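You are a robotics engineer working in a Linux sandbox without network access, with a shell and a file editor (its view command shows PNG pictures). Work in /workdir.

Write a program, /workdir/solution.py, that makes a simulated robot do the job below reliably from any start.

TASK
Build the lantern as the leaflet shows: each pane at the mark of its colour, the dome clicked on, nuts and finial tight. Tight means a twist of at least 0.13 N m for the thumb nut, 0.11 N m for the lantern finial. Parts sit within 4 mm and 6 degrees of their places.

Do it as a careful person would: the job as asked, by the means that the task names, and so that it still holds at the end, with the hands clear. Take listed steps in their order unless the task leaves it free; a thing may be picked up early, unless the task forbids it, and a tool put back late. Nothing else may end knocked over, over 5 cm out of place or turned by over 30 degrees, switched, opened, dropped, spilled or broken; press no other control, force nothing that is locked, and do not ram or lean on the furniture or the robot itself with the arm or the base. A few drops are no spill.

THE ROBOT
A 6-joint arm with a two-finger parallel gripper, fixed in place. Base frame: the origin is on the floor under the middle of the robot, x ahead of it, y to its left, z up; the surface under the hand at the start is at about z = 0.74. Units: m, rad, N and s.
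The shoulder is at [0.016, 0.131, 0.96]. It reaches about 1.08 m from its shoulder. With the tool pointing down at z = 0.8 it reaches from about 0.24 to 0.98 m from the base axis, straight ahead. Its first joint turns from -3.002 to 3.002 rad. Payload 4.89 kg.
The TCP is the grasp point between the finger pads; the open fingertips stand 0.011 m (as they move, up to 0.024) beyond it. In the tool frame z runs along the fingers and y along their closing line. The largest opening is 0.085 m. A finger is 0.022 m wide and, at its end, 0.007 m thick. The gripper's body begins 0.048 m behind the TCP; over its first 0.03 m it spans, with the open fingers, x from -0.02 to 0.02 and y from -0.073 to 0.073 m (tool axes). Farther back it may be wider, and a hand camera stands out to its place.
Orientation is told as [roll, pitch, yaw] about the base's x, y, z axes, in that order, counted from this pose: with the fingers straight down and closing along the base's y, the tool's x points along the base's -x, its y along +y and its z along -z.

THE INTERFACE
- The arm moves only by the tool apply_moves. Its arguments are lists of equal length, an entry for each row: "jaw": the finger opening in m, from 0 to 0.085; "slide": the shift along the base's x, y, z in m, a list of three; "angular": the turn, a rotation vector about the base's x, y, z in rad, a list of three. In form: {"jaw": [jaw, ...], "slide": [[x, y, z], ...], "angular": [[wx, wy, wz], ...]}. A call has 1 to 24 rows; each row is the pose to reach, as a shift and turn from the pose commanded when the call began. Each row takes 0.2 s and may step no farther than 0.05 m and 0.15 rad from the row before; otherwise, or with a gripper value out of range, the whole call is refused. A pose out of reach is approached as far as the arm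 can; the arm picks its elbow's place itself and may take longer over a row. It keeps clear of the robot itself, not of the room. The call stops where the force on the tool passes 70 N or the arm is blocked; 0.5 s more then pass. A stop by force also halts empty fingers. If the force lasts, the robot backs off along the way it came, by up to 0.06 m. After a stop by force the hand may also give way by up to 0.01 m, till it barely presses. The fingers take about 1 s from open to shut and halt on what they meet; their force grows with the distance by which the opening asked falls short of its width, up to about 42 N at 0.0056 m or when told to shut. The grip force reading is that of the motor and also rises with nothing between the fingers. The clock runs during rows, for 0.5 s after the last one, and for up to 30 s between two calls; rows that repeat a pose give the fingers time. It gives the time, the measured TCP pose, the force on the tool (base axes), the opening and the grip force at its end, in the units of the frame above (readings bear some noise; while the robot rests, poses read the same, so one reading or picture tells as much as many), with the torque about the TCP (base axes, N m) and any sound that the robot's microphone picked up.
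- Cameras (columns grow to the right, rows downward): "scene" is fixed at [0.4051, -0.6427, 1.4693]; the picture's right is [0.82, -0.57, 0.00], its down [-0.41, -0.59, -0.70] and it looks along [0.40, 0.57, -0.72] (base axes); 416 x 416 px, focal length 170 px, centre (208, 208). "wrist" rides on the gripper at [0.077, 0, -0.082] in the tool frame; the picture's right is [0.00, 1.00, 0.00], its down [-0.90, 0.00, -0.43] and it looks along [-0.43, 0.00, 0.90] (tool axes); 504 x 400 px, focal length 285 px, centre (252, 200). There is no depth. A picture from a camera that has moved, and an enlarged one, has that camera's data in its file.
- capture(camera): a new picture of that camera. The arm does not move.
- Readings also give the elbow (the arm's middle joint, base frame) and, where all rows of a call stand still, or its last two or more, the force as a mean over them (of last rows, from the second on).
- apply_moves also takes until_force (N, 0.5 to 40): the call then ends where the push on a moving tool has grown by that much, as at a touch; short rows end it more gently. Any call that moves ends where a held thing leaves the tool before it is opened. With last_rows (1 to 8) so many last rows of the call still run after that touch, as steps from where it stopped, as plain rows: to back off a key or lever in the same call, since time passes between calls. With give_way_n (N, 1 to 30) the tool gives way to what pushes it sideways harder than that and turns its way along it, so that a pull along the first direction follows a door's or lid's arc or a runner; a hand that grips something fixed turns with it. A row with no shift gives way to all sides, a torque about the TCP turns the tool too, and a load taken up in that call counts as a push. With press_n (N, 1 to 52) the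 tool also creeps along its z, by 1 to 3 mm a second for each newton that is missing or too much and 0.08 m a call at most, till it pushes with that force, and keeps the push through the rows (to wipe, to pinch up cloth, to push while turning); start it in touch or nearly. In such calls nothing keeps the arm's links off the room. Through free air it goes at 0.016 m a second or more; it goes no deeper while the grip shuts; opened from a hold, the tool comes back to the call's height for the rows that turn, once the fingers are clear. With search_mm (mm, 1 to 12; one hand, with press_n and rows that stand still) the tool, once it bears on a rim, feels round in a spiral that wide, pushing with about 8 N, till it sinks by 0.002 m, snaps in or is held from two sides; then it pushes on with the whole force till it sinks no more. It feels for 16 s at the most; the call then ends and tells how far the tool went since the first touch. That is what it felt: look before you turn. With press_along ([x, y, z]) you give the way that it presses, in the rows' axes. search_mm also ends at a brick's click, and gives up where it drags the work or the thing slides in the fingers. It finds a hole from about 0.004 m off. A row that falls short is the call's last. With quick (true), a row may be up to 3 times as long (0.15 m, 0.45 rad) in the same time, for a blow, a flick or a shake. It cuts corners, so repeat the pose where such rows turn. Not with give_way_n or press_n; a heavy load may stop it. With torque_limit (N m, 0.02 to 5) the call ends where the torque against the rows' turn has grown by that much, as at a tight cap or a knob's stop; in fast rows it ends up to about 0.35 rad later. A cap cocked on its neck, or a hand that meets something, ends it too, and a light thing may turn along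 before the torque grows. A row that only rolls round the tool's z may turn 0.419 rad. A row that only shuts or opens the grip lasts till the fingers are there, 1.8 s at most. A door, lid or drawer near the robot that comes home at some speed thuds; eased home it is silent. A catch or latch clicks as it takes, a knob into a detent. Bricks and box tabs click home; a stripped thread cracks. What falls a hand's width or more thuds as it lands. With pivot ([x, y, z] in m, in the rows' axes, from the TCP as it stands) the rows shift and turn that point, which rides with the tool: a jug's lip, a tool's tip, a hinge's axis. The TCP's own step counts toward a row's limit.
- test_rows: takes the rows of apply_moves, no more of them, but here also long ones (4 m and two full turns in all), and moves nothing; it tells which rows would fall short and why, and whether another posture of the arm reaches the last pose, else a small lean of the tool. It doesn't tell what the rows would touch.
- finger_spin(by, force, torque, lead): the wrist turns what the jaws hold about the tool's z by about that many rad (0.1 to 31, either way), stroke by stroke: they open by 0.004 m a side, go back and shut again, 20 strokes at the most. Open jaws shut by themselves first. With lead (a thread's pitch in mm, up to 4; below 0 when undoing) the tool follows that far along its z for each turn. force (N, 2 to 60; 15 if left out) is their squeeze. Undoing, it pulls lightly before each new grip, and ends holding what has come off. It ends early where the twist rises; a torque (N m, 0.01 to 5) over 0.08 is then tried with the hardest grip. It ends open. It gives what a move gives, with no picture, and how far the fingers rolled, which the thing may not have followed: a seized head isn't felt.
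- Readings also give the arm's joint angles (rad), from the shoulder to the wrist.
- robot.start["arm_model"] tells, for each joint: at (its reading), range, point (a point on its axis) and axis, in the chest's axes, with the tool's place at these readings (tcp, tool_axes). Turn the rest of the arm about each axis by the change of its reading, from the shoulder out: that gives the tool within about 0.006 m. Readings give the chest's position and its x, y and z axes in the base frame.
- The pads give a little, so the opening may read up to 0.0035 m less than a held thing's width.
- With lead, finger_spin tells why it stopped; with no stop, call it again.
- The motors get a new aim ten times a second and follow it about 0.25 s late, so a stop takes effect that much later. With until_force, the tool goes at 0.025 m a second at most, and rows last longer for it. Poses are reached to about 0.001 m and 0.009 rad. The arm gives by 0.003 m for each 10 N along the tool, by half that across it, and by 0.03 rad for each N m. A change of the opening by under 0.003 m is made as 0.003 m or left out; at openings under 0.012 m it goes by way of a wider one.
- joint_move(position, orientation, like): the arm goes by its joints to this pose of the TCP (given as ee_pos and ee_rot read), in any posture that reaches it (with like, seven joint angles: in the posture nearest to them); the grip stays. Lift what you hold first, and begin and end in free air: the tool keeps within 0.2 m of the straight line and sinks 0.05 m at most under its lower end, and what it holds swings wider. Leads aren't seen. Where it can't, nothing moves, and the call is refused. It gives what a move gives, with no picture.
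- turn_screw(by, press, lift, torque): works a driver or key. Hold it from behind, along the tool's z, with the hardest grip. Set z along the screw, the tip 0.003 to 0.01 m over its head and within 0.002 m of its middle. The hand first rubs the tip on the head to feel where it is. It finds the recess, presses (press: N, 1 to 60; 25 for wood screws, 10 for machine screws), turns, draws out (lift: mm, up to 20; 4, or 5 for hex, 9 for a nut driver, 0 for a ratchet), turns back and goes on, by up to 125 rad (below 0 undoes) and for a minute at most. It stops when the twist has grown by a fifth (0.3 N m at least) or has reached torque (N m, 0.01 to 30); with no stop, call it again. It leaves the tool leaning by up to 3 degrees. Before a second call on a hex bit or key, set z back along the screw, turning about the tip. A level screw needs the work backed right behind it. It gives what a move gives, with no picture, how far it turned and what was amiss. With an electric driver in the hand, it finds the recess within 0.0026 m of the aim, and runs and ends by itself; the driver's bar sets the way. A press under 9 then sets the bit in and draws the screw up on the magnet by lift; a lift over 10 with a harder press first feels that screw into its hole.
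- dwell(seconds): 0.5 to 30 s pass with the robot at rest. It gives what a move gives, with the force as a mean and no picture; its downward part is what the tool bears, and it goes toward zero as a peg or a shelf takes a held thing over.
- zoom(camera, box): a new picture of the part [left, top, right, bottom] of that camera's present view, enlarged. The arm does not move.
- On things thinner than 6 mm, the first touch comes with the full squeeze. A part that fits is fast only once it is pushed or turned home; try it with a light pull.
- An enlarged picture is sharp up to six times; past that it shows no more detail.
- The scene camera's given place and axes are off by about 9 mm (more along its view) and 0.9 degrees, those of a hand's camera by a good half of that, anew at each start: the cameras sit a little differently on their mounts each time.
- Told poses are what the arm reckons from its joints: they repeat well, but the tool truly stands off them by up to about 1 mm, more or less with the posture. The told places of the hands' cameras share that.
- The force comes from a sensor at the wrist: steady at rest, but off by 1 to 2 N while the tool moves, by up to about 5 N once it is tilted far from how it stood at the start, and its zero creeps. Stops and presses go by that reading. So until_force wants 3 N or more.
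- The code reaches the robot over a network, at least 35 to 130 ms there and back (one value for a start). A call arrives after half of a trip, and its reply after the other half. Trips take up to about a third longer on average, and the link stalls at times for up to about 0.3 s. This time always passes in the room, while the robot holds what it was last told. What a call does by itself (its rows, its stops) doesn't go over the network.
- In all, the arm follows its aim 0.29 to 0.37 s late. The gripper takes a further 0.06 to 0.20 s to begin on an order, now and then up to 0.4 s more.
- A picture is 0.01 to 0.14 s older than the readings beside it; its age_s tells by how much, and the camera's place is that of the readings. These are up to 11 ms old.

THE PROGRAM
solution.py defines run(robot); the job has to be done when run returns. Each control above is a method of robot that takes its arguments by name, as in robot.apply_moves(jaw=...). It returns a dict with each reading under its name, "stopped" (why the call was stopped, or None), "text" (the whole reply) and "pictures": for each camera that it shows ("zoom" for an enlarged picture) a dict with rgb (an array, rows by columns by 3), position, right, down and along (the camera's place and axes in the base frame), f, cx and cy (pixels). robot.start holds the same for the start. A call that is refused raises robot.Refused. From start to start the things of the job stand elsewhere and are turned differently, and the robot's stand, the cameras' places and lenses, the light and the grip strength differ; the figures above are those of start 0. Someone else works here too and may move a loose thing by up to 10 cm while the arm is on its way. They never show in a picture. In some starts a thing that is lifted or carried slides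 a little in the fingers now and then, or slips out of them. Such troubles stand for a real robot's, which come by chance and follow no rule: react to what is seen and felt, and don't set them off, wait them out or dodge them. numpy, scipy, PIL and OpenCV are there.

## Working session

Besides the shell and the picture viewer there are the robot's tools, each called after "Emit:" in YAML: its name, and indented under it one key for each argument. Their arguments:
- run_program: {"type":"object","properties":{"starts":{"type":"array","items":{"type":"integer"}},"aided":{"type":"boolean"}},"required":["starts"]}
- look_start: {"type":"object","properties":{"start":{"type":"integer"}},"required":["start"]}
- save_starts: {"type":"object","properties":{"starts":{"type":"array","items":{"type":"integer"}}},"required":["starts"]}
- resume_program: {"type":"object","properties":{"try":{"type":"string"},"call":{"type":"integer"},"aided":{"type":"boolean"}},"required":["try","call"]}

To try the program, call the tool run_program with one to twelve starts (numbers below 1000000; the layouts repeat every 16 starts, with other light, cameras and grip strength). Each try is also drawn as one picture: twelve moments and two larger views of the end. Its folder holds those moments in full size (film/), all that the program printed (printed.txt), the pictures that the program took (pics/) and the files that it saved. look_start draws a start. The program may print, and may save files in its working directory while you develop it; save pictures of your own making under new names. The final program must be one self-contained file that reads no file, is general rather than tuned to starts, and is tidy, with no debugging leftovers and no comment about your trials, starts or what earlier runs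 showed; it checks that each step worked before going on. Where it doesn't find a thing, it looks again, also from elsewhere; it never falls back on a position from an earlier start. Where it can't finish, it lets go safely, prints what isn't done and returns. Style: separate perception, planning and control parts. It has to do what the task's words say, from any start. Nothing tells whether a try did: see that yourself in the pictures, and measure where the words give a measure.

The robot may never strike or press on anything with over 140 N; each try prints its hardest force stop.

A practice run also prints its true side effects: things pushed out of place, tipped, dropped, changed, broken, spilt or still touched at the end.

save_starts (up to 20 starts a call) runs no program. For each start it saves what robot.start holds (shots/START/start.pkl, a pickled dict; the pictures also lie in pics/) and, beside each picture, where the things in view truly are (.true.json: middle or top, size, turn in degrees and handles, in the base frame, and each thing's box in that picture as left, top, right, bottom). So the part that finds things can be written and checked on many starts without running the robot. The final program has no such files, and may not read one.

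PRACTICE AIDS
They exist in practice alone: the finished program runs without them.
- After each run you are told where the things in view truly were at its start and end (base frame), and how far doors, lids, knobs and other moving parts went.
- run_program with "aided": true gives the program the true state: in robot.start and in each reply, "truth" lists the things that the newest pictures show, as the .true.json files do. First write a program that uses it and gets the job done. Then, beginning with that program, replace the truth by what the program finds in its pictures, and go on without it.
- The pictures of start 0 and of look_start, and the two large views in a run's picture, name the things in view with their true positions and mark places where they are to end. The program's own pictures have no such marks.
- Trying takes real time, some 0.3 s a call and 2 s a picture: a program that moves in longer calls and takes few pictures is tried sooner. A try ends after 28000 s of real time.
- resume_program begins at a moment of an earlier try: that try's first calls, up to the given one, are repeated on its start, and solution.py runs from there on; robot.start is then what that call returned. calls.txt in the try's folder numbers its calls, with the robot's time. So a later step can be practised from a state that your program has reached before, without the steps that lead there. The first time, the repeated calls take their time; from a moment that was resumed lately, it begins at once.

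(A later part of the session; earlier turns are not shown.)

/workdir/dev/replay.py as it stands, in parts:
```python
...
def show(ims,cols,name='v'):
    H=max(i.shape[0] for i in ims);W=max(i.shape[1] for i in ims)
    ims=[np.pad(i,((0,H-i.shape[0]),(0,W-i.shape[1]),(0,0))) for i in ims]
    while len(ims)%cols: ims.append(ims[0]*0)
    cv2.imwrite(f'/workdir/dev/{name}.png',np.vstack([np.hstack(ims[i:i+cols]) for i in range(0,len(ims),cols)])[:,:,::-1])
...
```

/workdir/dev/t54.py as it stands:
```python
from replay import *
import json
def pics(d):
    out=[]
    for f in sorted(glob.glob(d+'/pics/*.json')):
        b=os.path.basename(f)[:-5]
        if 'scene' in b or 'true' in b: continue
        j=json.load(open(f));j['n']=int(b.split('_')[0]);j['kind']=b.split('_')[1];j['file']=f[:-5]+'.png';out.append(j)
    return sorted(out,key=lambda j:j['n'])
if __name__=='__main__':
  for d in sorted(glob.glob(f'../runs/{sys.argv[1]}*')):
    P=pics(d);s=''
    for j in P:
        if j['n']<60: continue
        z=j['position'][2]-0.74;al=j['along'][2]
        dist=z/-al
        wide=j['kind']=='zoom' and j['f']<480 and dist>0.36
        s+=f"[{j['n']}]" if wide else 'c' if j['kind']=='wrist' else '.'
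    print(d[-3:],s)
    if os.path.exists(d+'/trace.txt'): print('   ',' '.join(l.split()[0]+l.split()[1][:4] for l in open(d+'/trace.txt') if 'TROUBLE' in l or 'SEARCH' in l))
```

Emit:
run_program:
  starts: [182,183,184,185,186,187,188,189,190,191,195,203]

```text
start 182: the program ran to its end; ended at 1699 s after 529 calls; force stops 0; side effects: none; picture: runs/067_start182/film.png
truly, at the start (base frame, m): lantern cage middle [0.52, 0.344, 0.807], turned -174.0 degrees; lantern pane middle [0.502, 0.742, 0.798], turned -13.0 degrees; lantern pane middle [0.486, 0.671, 0.798], turned -13.0 degrees; lantern pane middle [0.469, 0.601, 0.798], turned -13.0 degrees; lantern pane middle [0.453, 0.531, 0.798], turned -13.0 degrees; lantern pane middle [0.661, 0.776, 0.798], turned -8.0 degrees; lantern pane middle [0.65, 0.705, 0.798], turned -8.0 degrees; lantern pane middle [0.64, 0.634, 0.798], turned -8.0 degrees; lantern pane middle [0.629, 0.563, 0.798], turned -8.0 degrees; candle holder middle [0.767, 0.527, 0.774], turned -44.0 degrees; short candle middle [0.864, 0.432, 0.769], turned 18.0 degrees; lantern crown middle [0.631, 0.137, 0.75], turned -88.0 degrees; lantern bead middle [0.793, -0.004, 0.752], turned -42.0 degrees; thumb nut middle [0.468, 0.1, 0.751], turned -39.0 degrees; thumb nut middle [0.665, -0.071, 0.751], turned -36.0 degrees; thumb nut middle [0.671, -0.001, 0.751], turned 39.0 degrees
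truly, at the end (base frame, m): lantern cage middle [0.52, 0.344, 0.807], turned -174.0 degrees; lantern pane middle [0.461, 0.391, 0.81], turned -39.0 degrees; lantern pane middle [0.511, 0.418, 0.81], turned -84.0 degrees; lantern crown middle [0.519, 0.344, 0.872], turned -84.0 degrees; lantern bead middle [0.52, 0.345, 0.974], turned -16.0 degrees; thumb nut middle [0.448, 0.305, 0.878], turned -44.0 degrees; thumb nut middle [0.558, 0.272, 0.878], turned -52.0 degrees; thumb nut middle [0.591, 0.382, 0.878], turned 57.0 degrees; thumb nut middle [0.481, 0.415, 0.878], turned -68.0 degrees; lantern dome middle [0.519, 0.344, 0.931], turned -80.0 degrees; lantern finial middle [0.519, 0.344, 1.004], turned -157.0 degrees

start 183: the program ran to its end; ended at 1699 s after 507 calls; force stops 0; side effects: none; picture: runs/067_start183/film.png
truly, at the start (base frame, m): lantern cage middle [0.61, 0.025, 0.807], turned -177.0 degrees; lantern pane middle [0.619, 0.437, 0.798], turned -19.0 degrees; lantern pane middle [0.596, 0.369, 0.798], turned -19.0 degrees; lantern pane middle [0.572, 0.301, 0.798], turned -19.0 degrees; lantern pane middle [0.549, 0.233, 0.798], turned -19.0 degrees; lantern pane middle [0.734, 0.471, 0.798], turned -2.0 degrees; lantern pane middle [0.732, 0.399, 0.798], turned -2.0 degrees; lantern pane middle [0.73, 0.327, 0.798], turned -2.0 degrees; lantern pane middle [0.728, 0.255, 0.798], turned -2.0 degrees; candle holder middle [0.781, 0.16, 0.774], turned -162.0 degrees; short candle middle [0.782, -0.432, 0.769], turned 125.0 degrees; lantern crown middle [0.667, -0.193, 0.75], turned -84.0 degrees; thumb nut middle [0.479, -0.29, 0.751], turned 72.0 degrees; thumb nut middle [0.573, -0.351, 0.751], turned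 -83.0 degrees; thumb nut middle [0.698, -0.36, 0.751], turned -76.0 degrees; thumb nut middle [0.523, -0.373, 0.751], turned 103.0 degrees
truly, at the end (base frame, m): lantern cage middle [0.61, 0.025, 0.807], turned -177.0 degrees; lantern pane middle [0.554, 0.074, 0.81], turned -42.0 degrees; lantern pane middle [0.606, 0.099, 0.81], turned -87.0 degrees; lantern pane middle [0.535, 0.022, 0.81], turned -177.0 degrees; lantern crown middle [0.61, 0.025, 0.872], turned -87.0 degrees; lantern bead middle [0.61, 0.025, 0.974], turned 48.0 degrees; thumb nut middle [0.683, 0.06, 0.878], turned 106.0 degrees; thumb nut middle [0.536, -0.01, 0.878], turned -68.0 degrees; thumb nut middle [0.644, -0.048, 0.878], turned -77.0 degrees; thumb nut middle [0.575, 0.098, 0.878], turned 119.0 degrees; lantern dome middle [0.61, 0.025, 0.931], turned -96.0 degrees; lantern finial middle [0.61, 0.025, 1.004], turned -101.0 degrees

start 184: the program ran to its end; ended at 1914 s after 580 calls; force stops 0; side effects: none; picture: runs/067_start184/film.png
truly, at the start (base frame, m): lantern cage middle [0.734, 0.321, 0.807], turned -88.0 degrees; lantern pane middle [0.569, 0.581, 0.798], turned -15.0 degrees; lantern pane middle [0.551, 0.512, 0.798], turned -15.0 degrees; lantern pane middle [0.532, 0.442, 0.798], turned -15.0 degrees; lantern pane middle [0.514, 0.372, 0.798], turned -15.0 degrees; lantern pane middle [0.717, 0.567, 0.798], turned -19.0 degrees; lantern pane middle [0.694, 0.499, 0.798], turned -19.0 degrees; candle holder middle [0.879, 0.294, 0.774], turned 83.0 degrees; short candle middle [0.609, 0.219, 0.769], turned -4.0 degrees; lantern crown middle [0.715, 0.069, 0.75], turned -33.0 degrees; lantern bead middle [0.947, 0.153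, 0.752], turned 123.0 degrees; thumb nut middle [0.518, -0.077, 0.751], turned 27.0 degrees; thumb nut middle [0.679, -0.105, 0.751], turned 69.0 degrees; thumb nut middle [0.627, -0.103, 0.751], turned 104.0 degrees; thumb nut middle [0.775, -0.192, 0.751], turned 120.0 degrees; lantern dome middle [0.959, 0.02, 0.804], turned -83.0 degrees
truly, at the end (base frame, m): lantern cage middle [0.733, 0.321, 0.807], turned -88.0 degrees; lantern pane middle [0.683, 0.266, 0.81], turned -133.0 degrees; lantern pane middle [0.659, 0.318, 0.81], turned 2.0 degrees; lantern pane middle [0.735, 0.247, 0.81], turned -88.0 degrees; lantern crown middle [0.732, 0.321, 0.872], turned 2.0 degrees; lantern bead middle [0.732, 0.32, 0.974], turned 139.0 degrees; thumb nut middle [0.7, 0.395, 0.878], turned 21.0 degrees; thumb nut middle [0.767, 0.247, 0.878], turned 15.0 degrees; thumb nut middle [0.659, 0.287, 0.878], turned 128.0 degrees; thumb nut middle [0.807, 0.354, 0.878], turned 145.0 degrees; lantern dome middle [0.732, 0.321, 0.931], turned -66.0 degrees; lantern finial middle [0.732, 0.321, 1.004], turned -166.0 degrees

start 185: the program ran to its end; ended at 1885 s after 559 calls; force stops 0; side effects: none; picture: runs/067_start185/film.png
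truly, at the start (base frame, m): lantern cage middle [0.696, 0.364, 0.807], turned 85.0 degrees; lantern pane middle [0.473, 0.696, 0.798], turned 6.0 degrees; lantern pane middle [0.48, 0.624, 0.798], turned 6.0 degrees; lantern pane middle [0.488, 0.552, 0.798], turned 6.0 degrees; lantern pane middle [0.495, 0.481, 0.798], turned 6.0 degrees; lantern pane middle [0.596, 0.773, 0.798], turned 19.0 degrees; lantern pane middle [0.619, 0.705, 0.798], turned 19.0 degrees; lantern pane middle [0.642, 0.637, 0.798], turned 19.0 degrees; lantern pane middle [0.665, 0.569, 0.798], turned 19.0 degrees; candle holder middle [0.802, 0.571, 0.774], turned -58.0 degrees; short candle middle [0.748, 0.585, 0.769], turned -179.0 degrees; lantern crown middle [0.558, 0.114, 0.75], turned -110.0 degrees; lantern bead middle [0.488, -0.038, 0.752], turned -90.0 degrees; thumb nut middle [0.6, -0.06, 0.751], turned 52.0 degrees; thumb nut middle [0.557, -0.139, 0.751], turned -26.0 degrees; thumb nut middle [0.602, -0.104, 0.751], turned 154.0 degrees
truly, at the end (base frame, m): lantern cage middle [0.696, 0.365, 0.807], turned 85.0 degrees; lantern pane middle [0.649, 0.422, 0.81], turned -50.0 degrees; lantern pane middle [0.622, 0.372, 0.81], turned -5.0 degrees; lantern crown middle [0.695, 0.365, 0.872], turned -95.0 degrees; lantern bead middle [0.696, 0.365, 0.974], turned -36.0 degrees; thumb nut middle [0.618, 0.34, 0.878], turned 103.0 degrees; thumb nut middle [0.672, 0.442, 0.878], turned 40.0 degrees; thumb nut middle [0.72, 0.287, 0.878], turned 9.0 degrees; thumb nut middle [0.773, 0.389, 0.878], turned -179.0 degrees; lantern dome middle [0.695, 0.365, 0.931], turned 124.0 degrees; lantern finial middle [0.695, 0.365, 1.004], turned -167.0 degrees; leaflet middle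 [0.971, 0.399, 0.873], turned -90.0 degrees

start 186: the program ran to its end; ended at 1765 s after 539 calls; force stops 0; side effects: none; picture: runs/067_start186/film.png
truly, at the start (base frame, m): lantern cage middle [0.662, 0.291, 0.807], turned -176.0 degrees; lantern pane middle [0.461, 0.703, 0.798], turned 24.0 degrees; lantern pane middle [0.49, 0.638, 0.798], turned 24.0 degrees; lantern pane middle [0.519, 0.572, 0.798], turned 24.0 degrees; lantern pane middle [0.548, 0.506, 0.798], turned 24.0 degrees; lantern pane middle [0.642, 0.746, 0.798], turned 13.0 degrees; lantern pane middle [0.659, 0.676, 0.798], turned 13.0 degrees; lantern pane middle [0.675, 0.606, 0.798], turned 13.0 degrees; lantern pane middle [0.691, 0.536, 0.798], turned 13.0 degrees; candle holder middle [0.835, 0.634, 0.774], turned 102.0 degrees; short candle middle [0.682, 0.466, 0.769], turned 4.0 degrees; lantern crown middle [0.633, 0.069, 0.75], turned -86.0 degrees; lantern bead middle [0.95, 0.007, 0.752], turned 54.0 degrees; thumb nut middle [0.374, 0.013, 0.751], turned -52.0 degrees; thumb nut middle [0.506, -0.026, 0.751], turned 21.0 degrees; thumb nut middle [0.709, -0.064, 0.751], turned -80.0 degrees
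truly, at the end (base frame, m): lantern cage middle [0.662, 0.291, 0.807], turned -176.0 degrees; lantern pane middle [0.606, 0.34, 0.81], turned -41.0 degrees; lantern pane middle [0.657, 0.365, 0.81], turned -86.0 degrees; lantern pane middle [0.588, 0.285, 0.81], turned 4.0 degrees; lantern crown middle [0.662, 0.292, 0.872], turned -86.0 degrees; lantern bead middle [0.662, 0.292, 0.974], turned 87.0 degrees; thumb nut middle [0.735, 0.326, 0.878], turned 30.0 degrees; thumb nut middle [0.626, 0.364, 0.878], turned 1.0 degrees; thumb nut middle [0.698, 0.218, 0.878], turned -99.0 degrees; thumb nut middle [0.589, 0.255, 0.878], turned 163.0 degrees; lantern dome middle [0.662, 0.292, 0.931], turned -57.0 degrees; lantern finial middle [0.662, 0.292, 1.004], turned -173.0 degrees; leaflet middle [0.914, 0.347, 0.873], turned -90.0 degrees

start 187: the program ran to its end; ended at 1838 s after 578 calls; force stops 0; side effects: none; picture: runs/067_start187/film.png
truly, at the start (base frame, m): lantern cage middle [0.637, 0.384, 0.807], turned -98.0 degrees; lantern pane middle [0.472, 0.721, 0.798], turned -15.0 degrees; lantern pane middle [0.454, 0.652, 0.798], turned -15.0 degrees; lantern pane middle [0.435, 0.582, 0.798], turned -15.0 degrees; lantern pane middle [0.417, 0.513, 0.798], turned -15.0 degrees; lantern pane middle [0.792, 0.76, 0.798], turned -18.0 degrees; lantern pane middle [0.769, 0.691, 0.798], turned -18.0 degrees; lantern pane middle [0.747, 0.623, 0.798], turned -18.0 degrees; lantern pane middle [0.724, 0.554, 0.798], turned -18.0 degrees; candle holder middle [0.559, 0.519, 0.774], turned -12.0 degrees; short candle middle [0.449, 0.429, 0.769], turned -177.0 degrees; lantern crown middle [0.511, 0.161, 0.75], turned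 -103.0 degrees; thumb nut middle [0.623, -0.029, 0.751], turned 179.0 degrees; thumb nut middle [0.5, 0.017, 0.751], turned -43.0 degrees; thumb nut middle [0.556, -0.012, 0.751], turned -137.0 degrees; thumb nut middle [0.715, -0.108, 0.751], turned 50.0 degrees
truly, at the end (base frame, m): lantern cage middle [0.637, 0.383, 0.807], turned -99.0 degrees; lantern pane middle [0.594, 0.444, 0.81], turned -54.0 degrees; lantern pane middle [0.578, 0.34, 0.81], turned -144.0 degrees; lantern pane middle [0.564, 0.394, 0.81], turned -9.0 degrees; lantern crown middle [0.638, 0.384, 0.872], turned -99.0 degrees; lantern bead middle [0.638, 0.384, 0.974], turned -77.0 degrees; thumb nut middle [0.657, 0.305, 0.878], turned 151.0 degrees; thumb nut middle [0.618, 0.462, 0.878], turned -1.0 degrees; thumb nut middle [0.559, 0.364, 0.878], turned -122.0 degrees; thumb nut middle [0.716, 0.403, 0.878], turned 67.0 degrees; lantern dome middle [0.638, 0.384, 0.931], turned -98.0 degrees; lantern finial middle [0.638, 0.384, 1.004], turned -158.0 degrees

start 188: the program ran to its end; ended at 2030 s after 673 calls; force stops 0; side effects: none; picture: runs/067_start188/film.png
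truly, at the start (base frame, m): lantern cage middle [0.35, 0.558, 0.807], turned -129.0 degrees; lantern pane middle [-0.035, 0.725, 0.798], turned 61.0 degrees; lantern pane middle [0.028, 0.69, 0.798], turned 61.0 degrees; lantern pane middle [0.089, 0.892, 0.798], turned 37.0 degrees; lantern pane middle [0.133, 0.835, 0.798], turned 37.0 degrees; lantern pane middle [0.176, 0.777, 0.798], turned 37.0 degrees; lantern pane middle [0.219, 0.72, 0.798], turned 37.0 degrees; candle holder middle [0.407, 0.888, 0.774], turned 74.0 degrees; short candle middle [0.276, 0.387, 0.769], turned 47.0 degrees; lantern crown middle [0.543, 0.4, 0.75], turned 40.0 degrees; lantern bead middle [0.757, 0.175, 0.752], turned -9.0 degrees; thumb nut middle [0.512, 0.19, 0.751], turned 89.0 degrees; thumb nut middle [0.61, 0.292, 0.751], turned -24.0 degrees; thumb nut middle [0.739, 0.384, 0.751], turned -78.0 degrees; thumb nut middle [0.708, 0.26, 0.751], turned -113.0 degrees; lantern dome middle [0.564, 0.63, 0.804], turned -45.0 degrees
truly, at the end (base frame, m): lantern cage middle [0.35, 0.558, 0.807], turned -129.0 degrees; lantern pane middle [0.276, 0.55, 0.81], turned 6.0 degrees; lantern pane middle [0.292, 0.605, 0.81], turned -39.0 degrees; lantern pane middle [0.408, 0.511, 0.81], turned -39.0 degrees; lantern crown middle [0.35, 0.557, 0.872], turned 51.0 degrees; lantern bead middle [0.35, 0.558, 0.974], turned 34.0 degrees; thumb nut middle [0.373, 0.636, 0.878], turned 115.0 degrees; thumb nut middle [0.272, 0.581, 0.878], turned -17.0 degrees; thumb nut middle [0.427, 0.535, 0.878], turned 20.0 degrees; thumb nut middle [0.327, 0.48, 0.878], turned -96.0 degrees; lantern dome middle [0.35, 0.557, 0.931], turned -39.0 degrees; lantern finial middle [0.35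, 0.557, 1.004], turned -88.0 degrees

start 189: the program ran to its end; ended at 1712 s after 499 calls; force stops 0; side effects: none; picture: runs/067_start189/film.png
truly, at the start (base frame, m): lantern cage middle [0.643, 0.366, 0.807], turned -89.0 degrees; lantern pane middle [0.467, 0.71, 0.798], turned 9.0 degrees; lantern pane middle [0.479, 0.639, 0.798], turned 9.0 degrees; lantern pane middle [0.49, 0.568, 0.798], turned 9.0 degrees; lantern pane middle [0.502, 0.497, 0.798], turned 9.0 degrees; lantern pane middle [0.604, 0.745, 0.798], turned -1.0 degrees; lantern pane middle [0.602, 0.529, 0.798], turned -1.0 degrees; candle holder middle [0.702, 0.623, 0.774], turned 125.0 degrees; short candle middle [0.505, 0.318, 0.769], turned 33.0 degrees; lantern crown middle [0.39, 0.173, 0.75], turned -4.0 degrees; thumb nut middle [0.556, 0.025, 0.751], turned 109.0 degrees; thumb nut middle [0.497, 0.012, 0.751], turned -166.0 degrees; thumb nut middle [0.596, -0.035, 0.751], turned -107.0 degrees; thumb nut middle [0.578, -0.081, 0.751], turned -106.0 degrees; lantern dome middle [0.804, 0.135, 0.804], turned -16.0 degrees
truly, at the end (base frame, m): lantern cage middle [0.643, 0.366, 0.807], turned -89.0 degrees; lantern pane middle [0.591, 0.313, 0.81], turned -134.0 degrees; lantern pane middle [0.645, 0.291, 0.81], turned -89.0 degrees; lantern crown middle [0.642, 0.366, 0.872], turned 1.0 degrees; lantern bead middle [0.642, 0.367, 0.974], turned -130.0 degrees; thumb nut middle [0.569, 0.334, 0.878], turned 118.0 degrees; thumb nut middle [0.611, 0.44, 0.878], turned -121.0 degrees; thumb nut middle [0.718, 0.398, 0.878], turned -98.0 degrees; thumb nut middle [0.675, 0.291, 0.878], turned -80.0 degrees; lantern dome middle [0.642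, 0.366, 0.931], turned 0.0 degrees; lantern finial middle [0.642, 0.366, 1.004], turned 180.0 degrees

start 190: the program ran to its end; ended at 1757 s after 507 calls; force stops 0; side effects: none; picture: runs/067_start190/film.png
truly, at the start (base frame, m): lantern cage middle [0.385, 0.463, 0.807], turned -42.0 degrees; lantern pane middle [0.09, 0.742, 0.798], turned 48.0 degrees; lantern pane middle [0.143, 0.694, 0.798], turned 48.0 degrees; lantern pane middle [0.197, 0.645, 0.798], turned 48.0 degrees; lantern pane middle [0.25, 0.597, 0.798], turned 48.0 degrees; lantern pane middle [0.263, 0.86, 0.798], turned 35.0 degrees; lantern pane middle [0.304, 0.801, 0.798], turned 35.0 degrees; lantern pane middle [0.345, 0.742, 0.798], turned 35.0 degrees; lantern pane middle [0.386, 0.682, 0.798], turned 35.0 degrees; candle holder middle [0.562, 0.567, 0.774], turned 29.0 degrees; lantern crown middle [0.501, 0.253, 0.75], turned 17.0 degrees; lantern bead middle [0.879, 0.168, 0.752], turned -2.0 degrees; thumb nut middle [0.563, 0.071, 0.751], turned -48.0 degrees; thumb nut middle [0.739, 0.298, 0.751], turned -61.0 degrees; thumb nut middle [0.656, 0.154, 0.751], turned -76.0 degrees; thumb nut middle [0.735, 0.19, 0.751], turned -74.0 degrees
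truly, at the end (base frame, m): lantern cage middle [0.385, 0.463, 0.807], turned -42.0 degrees; lantern pane middle [0.389, 0.389, 0.81], turned -87.0 degrees; lantern pane middle [0.335, 0.408, 0.81], turned -132.0 degrees; lantern pane middle [0.441, 0.414, 0.81], turned -42.0 degrees; lantern crown middle [0.384, 0.463, 0.872], turned 48.0 degrees; lantern bead middle [0.384, 0.463, 0.974], turned 46.0 degrees; thumb nut middle [0.308, 0.49, 0.878], turned -36.0 degrees; thumb nut middle [0.412, 0.539, 0.878], turned -47.0 degrees; thumb nut middle [0.358, 0.386, 0.878], turned -62.0 degrees; thumb nut middle [0.461, 0.436, 0.878], turned 145.0 degrees; lantern dome middle [0.384, 0.463, 0.931], turned 153.0 degrees; lantern finial middle [0.384, 0.463, 1.004], turned -172.0 degrees

start 191: the program ran to its end; ended at 1895 s after 591 calls; force stops 0; side effects: none; picture: runs/067_start191/film.png
truly, at the start (base frame, m): lantern cage middle [0.761, 0.45, 0.807], turned 90.0 degrees; lantern pane middle [0.52, 0.819, 0.798], turned 18.0 degrees; lantern pane middle [0.541, 0.75, 0.798], turned 18.0 degrees; lantern pane middle [0.563, 0.681, 0.798], turned 18.0 degrees; lantern pane middle [0.585, 0.613, 0.798], turned 18.0 degrees; lantern pane middle [0.735, 0.832, 0.798], turned -8.0 degrees; lantern pane middle [0.725, 0.761, 0.798], turned -8.0 degrees; lantern pane middle [0.716, 0.69, 0.798], turned -8.0 degrees; lantern pane middle [0.706, 0.618, 0.798], turned -8.0 degrees; candle holder middle [0.81, 0.647, 0.774], turned 22.0 degrees; short candle middle [0.76, 0.321, 0.769], turned 37.0 degrees; lantern crown middle [0.48, 0.339, 0.75], turned 37.0 degrees; thumb nut middle [0.53, 0.027, 0.751], turned -143.0 degrees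; thumb nut middle [0.598, 0.069, 0.751], turned -167.0 degrees; thumb nut middle [0.739, 0.166, 0.751], turned -80.0 degrees; lantern dome middle [0.883, 0.217, 0.804], turned -5.0 degrees
truly, at the end (base frame, m): lantern cage middle [0.733, 0.433, 0.807], turned 90.0 degrees; lantern pane middle [0.68, 0.381, 0.81], turned -135.0 degrees; lantern pane middle [0.659, 0.433, 0.81], turned 0.0 degrees; lantern pane middle [0.732, 0.359, 0.81], turned -90.0 degrees; lantern crown middle [0.733, 0.433, 0.872], turned 0.0 degrees; lantern bead middle [0.733, 0.433, 0.974], turned 157.0 degrees; thumb nut middle [0.702, 0.508, 0.878], turned -90.0 degrees; thumb nut middle [0.658, 0.402, 0.878], turned -154.0 degrees; thumb nut middle [0.808, 0.464, 0.878], turned -66.0 degrees; thumb nut middle [0.764, 0.358, 0.878], turned -73.0 degrees; lantern dome middle [0.733, 0.433, 0.931], turned 25.0 degrees; lantern finial middle [0.733, 0.433, 1.004], turned 109.0 degrees

start 195: the program ran to its end; ended at 1768 s after 550 calls; force stops 0; side effects: none; picture: runs/067_start195/film.png
truly, at the start (base frame, m): lantern cage middle [0.589, 0.354, 0.807], turned -108.0 degrees; lantern pane middle [0.57, 0.74, 0.798], turned 2.0 degrees; lantern pane middle [0.572, 0.668, 0.798], turned 2.0 degrees; lantern pane middle [0.574, 0.596, 0.798], turned 2.0 degrees; lantern pane middle [0.577, 0.524, 0.798], turned 2.0 degrees; lantern pane middle [0.699, 0.796, 0.798], turned -8.0 degrees; lantern pane middle [0.689, 0.725, 0.798], turned -8.0 degrees; lantern pane middle [0.678, 0.653, 0.798], turned -8.0 degrees; lantern pane middle [0.668, 0.582, 0.798], turned -8.0 degrees; candle holder middle [0.389, 0.395, 0.774], turned -170.0 degrees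; short candle middle [0.892, -0.072, 0.769], turned -36.0 degrees; lantern crown middle [0.578, 0.12, 0.75], turned -83.0 degrees; lantern bead middle [0.723, -0.01, 0.752], turned 133.0 degrees; thumb nut middle [0.54, -0.041, 0.751], turned -102.0 degrees; thumb nut middle [0.635, -0.008, 0.751], turned 168.0 degrees; thumb nut middle [0.73, -0.066, 0.751], turned -176.0 degrees
truly, at the end (base frame, m): lantern cage middle [0.589, 0.353, 0.807], turned -108.0 degrees; lantern pane middle [0.611, 0.425, 0.81], turned -108.0 degrees; lantern pane middle [0.518, 0.377, 0.81], turned -18.0 degrees; lantern pane middle [0.554, 0.419, 0.81], turned -63.0 degrees; lantern crown middle [0.588, 0.354, 0.872], turned -108.0 degrees; lantern bead middle [0.589, 0.355, 0.974], turned 176.0 degrees; thumb nut middle [0.508, 0.347, 0.878], turned -79.0 degrees; thumb nut middle [0.582, 0.434, 0.878], turned -39.0 degrees; thumb nut middle [0.595, 0.272, 0.878], turned -155.0 degrees; thumb nut middle [0.669, 0.36, 0.878], turned -155.0 degrees; lantern dome middle [0.588, 0.354, 0.931], turned -168.0 degrees; lantern finial middle [0.588, 0.354, 1.004], turned -168.0 degrees

start 203: the program ran to its end; ended at 1787 s after 564 calls; force stops 0; side effects: none; picture: runs/067_start203/film.png
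truly, at the start (base frame, m): lantern cage middle [0.637, 0.384, 0.807], turned -98.0 degrees; lantern pane middle [0.472, 0.722, 0.798], turned -15.0 degrees; lantern pane middle [0.454, 0.652, 0.798], turned -15.0 degrees; lantern pane middle [0.435, 0.582, 0.798], turned -15.0 degrees; lantern pane middle [0.417, 0.513, 0.798], turned -15.0 degrees; lantern pane middle [0.792, 0.76, 0.798], turned -18.0 degrees; lantern pane middle [0.769, 0.691, 0.798], turned -18.0 degrees; lantern pane middle [0.747, 0.623, 0.798], turned -18.0 degrees; lantern pane middle [0.724, 0.555, 0.798], turned -18.0 degrees; candle holder middle [0.559, 0.519, 0.774], turned -12.0 degrees; short candle middle [0.449, 0.429, 0.769], turned -177.0 degrees; lantern crown middle [0.511, 0.161, 0.75], turned -103.0 degrees; lantern bead middle [0.799, 0.006, 0.752], turned -129.0 degrees; thumb nut middle [0.623, -0.029, 0.751], turned 179.0 degrees; thumb nut middle [0.5, 0.017, 0.751], turned -43.0 degrees; thumb nut middle [0.556, -0.012, 0.751], turned -137.0 degrees
truly, at the end (base frame, m): lantern cage middle [0.637, 0.384, 0.807], turned -99.0 degrees; lantern pane middle [0.594, 0.444, 0.81], turned -54.0 degrees; lantern pane middle [0.578, 0.339, 0.81], turned -144.0 degrees; lantern pane middle [0.564, 0.394, 0.81], turned -9.0 degrees; lantern crown middle [0.637, 0.384, 0.872], turned -99.0 degrees; lantern bead middle [0.638, 0.385, 0.974], turned -92.0 degrees; thumb nut middle [0.656, 0.305, 0.878], turned -111.0 degrees; thumb nut middle [0.618, 0.463, 0.878], turned -3.0 degrees; thumb nut middle [0.558, 0.365, 0.878], turned -122.0 degrees; thumb nut middle [0.716, 0.403, 0.878], turned 69.0 degrees; lantern dome middle [0.637, 0.384, 0.931], turned -99.0 degrees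; lantern finial middle [0.637, 0.384, 1.004], turned -160.0 degrees
```

```bash
cd /workdir; md5sum solution.py; wc -c runs/067*/printed.txt; for d in runs/067*; do echo $d $(grep -c finger_spin $d/calls.txt) $(wc -l < $d/calls.txt); done; cd dev; python3 t54.py 067; cat t55.py
```

```text
55a7d227369ce1036a8bf0321ea2907b  solution.py
0 runs/067_start182/printed.txt
0 runs/067_start183/printed.txt
0 runs/067_start184/printed.txt
0 runs/067_start185/printed.txt
0 runs/067_start186/printed.txt
0 runs/067_start187/printed.txt
0 runs/067_start188/printed.txt
0 runs/067_start189/printed.txt
0 runs/067_start190/printed.txt
0 runs/067_start191/printed.txt
0 runs/067_start195/printed.txt
0 runs/067_start203/printed.txt
0 total
runs/067_start182 15 529
runs/067_start183 15 507
runs/067_start184 15 580
runs/067_start185 15 559
runs/067_start186 15 539
runs/067_start187 15 578
runs/067_start188 15 673
runs/067_start189 15 499
runs/067_start190 15 507
runs/067_start191 15 591
runs/067_start195 15 550
runs/067_start203 15 564
182 ..............c[135].c[159].c[183].c[208].c[232].c[256].c.c[297].c.c[338]...[360]........................[478][480]....................
183 .....................c[153].c[177].c[202].c[228].c[252].c[276].c[299].c[323]...[344].....[366][369][371]......................[486][488]..............
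184 ......................c[151].c[173].c[196].c[219].c[242].c[265].c.c[306].c.c[349]...[374].........................[496][498][500]...........[545][547].................
185 ............................c[177].c[199].c[222].c[245].c[268].c[290].c[314].c...c[358]...[382]...............[455][457][459]............[524][526]..................
186 .....................c[159].c[186].c[211].c[232].c..c[280].c.c[321].c...c[362]...[383]...........................[523][525]..............
187 ..........................c[162].c[185].c[207].c[232].c[255][263].c.c[305].c.c[347].c.c[388]...[410]........................[533][535]..................
188 .........................c[170].c[194].c[218].c[243].c[266].c[290].c[315].c[339]...[363]...........[418][420][422].......[461][463][465].............[526][528][530]..[544][546][548].............[613].............[686][688][690]........
189 ...................c[147].c[172].c[195].c[220].c[244].c[268].c[292].c.c[336]...[359]........................[481][483]..............
190 .....................c[149].c[174].c[196].c[220].c[243].c[268].c[290].c[313]...[337].........................[464]........[513][515][517]..........
191 ....................c[173].c[196].c[219].c[243].c...c[287].c.c[330].c.c[371]...c.c[431]...[453]........................[574][576]..............
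195 ........................c..c[180].c..c[227].c..c..c.c[316].c.c....[382]............................[527]................
203 ..........................c[161].c[184].c[208].c[231].c[253].c.c[296].c.c[336].c.c[379]...[402]........................[523][525]..................
from t54 import *
ims=[]
for run,n in (('170',411),('171',449),('173',496),('175',587),('176',429),('179',568),('180',187),('180',485),('181',362)):
    P=pics('../runs/066_start'+run);k=[j['n'] for j in P].index(n)
    for j in P[k-5:k+2]:
        im=cv2.imread(j['file'])[:,:,::-1];im=cv2.resize(im,None,fx=.42,fy=.42,interpolation=cv2.INTER_AREA)
        cv2.putText(im,run+':'+str(j['n']),(3,12),0,.42,(255,255,255),1);ims.append(im)
show(ims,7)
```

```bash
cd /workdir/dev; cat t53.py; python3 t53.py 067 1; cp v.png v1.png; python3 t53.py 067 2; cp v.png v2.png
```

```text
from replay import *
import json
ims=[]
for d in sorted(glob.glob(f'../runs/{sys.argv[1]}*')):
    first=[int(l.split()[0]) for l in open(d+'/calls.txt') if 'finger_spin' in l][0]
    best=[]
    for f in sorted(glob.glob(d+'/pics/*_zoom.png')):
        n=int(os.path.basename(f).split('_')[0])
        if not first-110<n<first: continue
        j=json.load(open(f[:-4]+'.json'))
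        im=cv2.imread(f)[:,:,::-1]
        al=np.array(j['along'])
        v=View(dict(j,rgb=im),Camera())
        s=min(v.likeness(c).mean() for c in ('red','green'))
        if al[2]<-0.86 and s>0.004: best.append((n,im))
    n,im=best[-int(sys.argv[2])]
    im=(255*(im/255.)**(1/1.3)).astype(np.uint8)
    im=cv2.resize(im,None,fx=.78,fy=.78,interpolation=cv2.INTER_AREA);cv2.putText(im,d[-3:]+':'+str(n),(3,14),0,.5,(255,255,255),1);ims.append(im)
show(ims,4)
```

View /workdir/dev/v1.png

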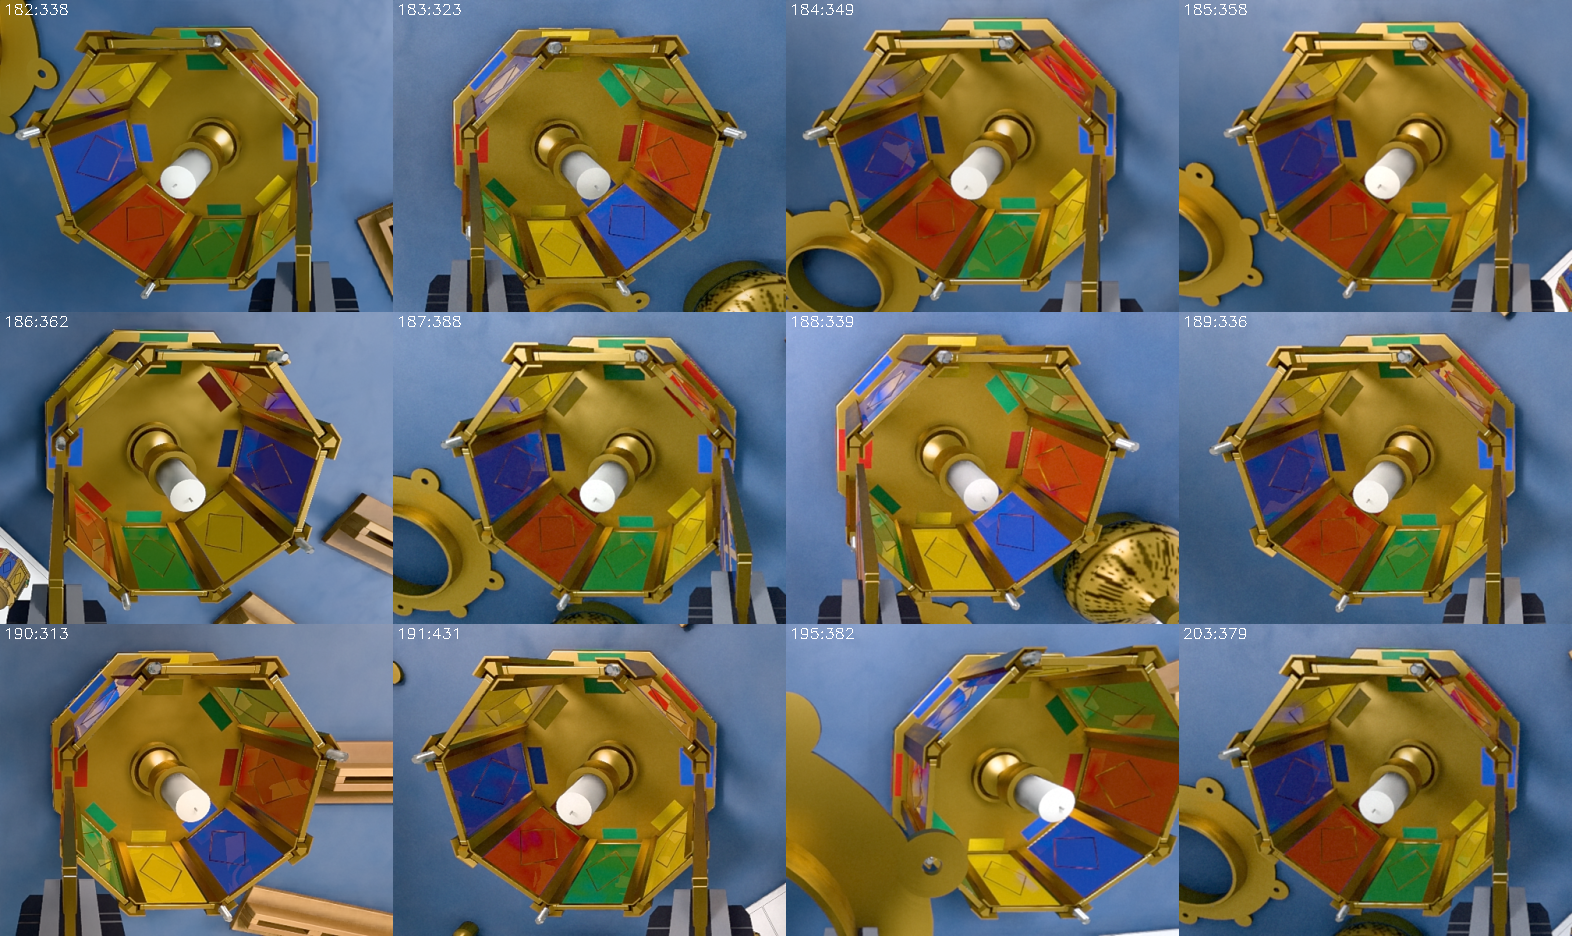

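View /workdir/dev/v2.png

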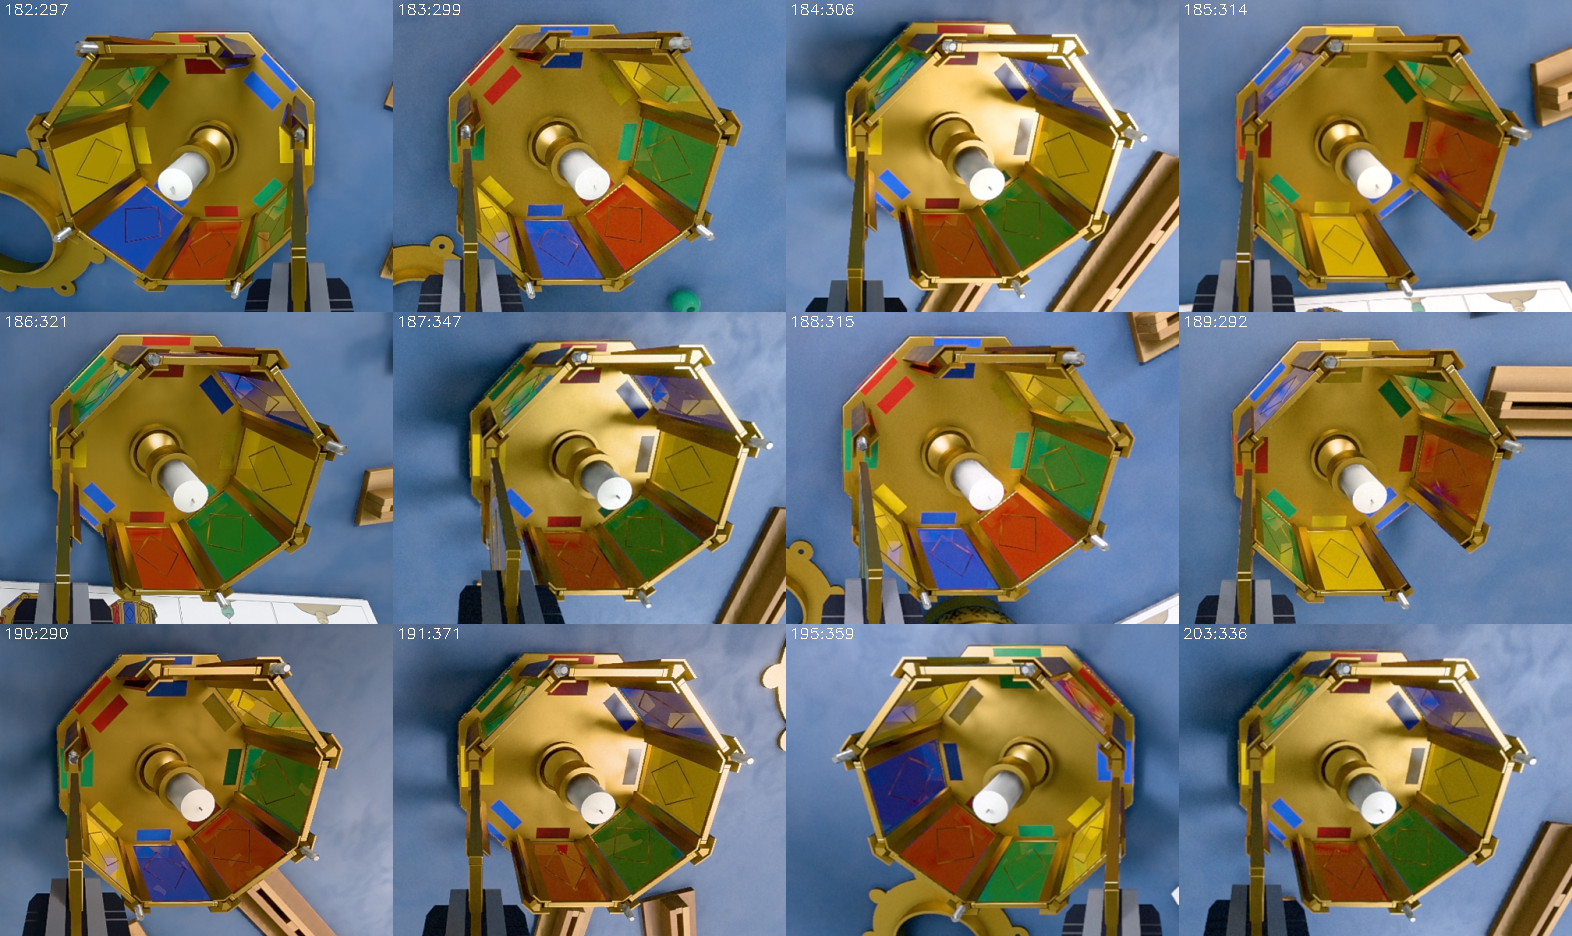

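```bash
cd /workdir/dev; cat t54.py; cat > t56.py <<'E'
from t54 import *
ims=[]
for run,n in (('183',366),('184',496),('184',545),('185',455),('185',524),('187',263),('190',513)) if sys.argv[2]=='a' else (('188',418),('188',461),('188',526),('188',544),('188',613),('188',686),('190',464),('195',527)):
    P=pics('../runs/067_start'+run);k=[j['n'] for j in P].index(n)
    Q=P[k-5:k+2]
    for j in Q:
        im=cv2.imread(j['file'])[:,:,::-1];im=cv2.resize(im,(212,168),interpolation=cv2.INTER_AREA)
        cv2.putText(im,run+':'+str(j['n']),(3,12),0,.42,(255,255,255),1);ims.append(im)
show(ims,7)
E
python3 t56.py 999 a; cp v.png v1.png; python3 t56.py 999 b; cp v.png v2.png; ls ../runs/067_start188; head -5 ../runs/067_start188/calls.txt; grep -il "thud" ../runs/067*/calls.txt
```

```text
from replay import *
import json
def pics(d):
    out=[]
    for f in sorted(glob.glob(d+'/pics/*.json')):
        b=os.path.basename(f)[:-5]
        if 'scene' in b or 'true' in b: continue
        j=json.load(open(f));j['n']=int(b.split('_')[0]);j['kind']=b.split('_')[1];j['file']=f[:-5]+'.png';out.append(j)
    return sorted(out,key=lambda j:j['n'])
if __name__=='__main__':
  for d in sorted(glob.glob(f'../runs/{sys.argv[1]}*')):
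    P=pics(d);s=''
    for j in P:
        if j['n']<60: continue
        z=j['position'][2]-0.74;al=j['along'][2]
        dist=z/-al
        wide=j['kind']=='zoom' and j['f']<480 and dist>0.36
        s+=f"[{j['n']}]" if wide else 'c' if j['kind']=='wrist' else '.'
    print(d[-3:],s)
    if os.path.exists(d+'/trace.txt'): print('   ',' '.join(l.split()[0]+l.split()[1][:4] for l in open(d+'/trace.txt') if 'TROUBLE' in l or 'SEARCH' in l))
calls.txt
film
film.png
pics
printed.txt
solution.py
1 2.1 s apply_moves
2 4.4 s apply_moves
3 4.4 s capture
4 6.8 s apply_moves
5 6.8 s capture
```

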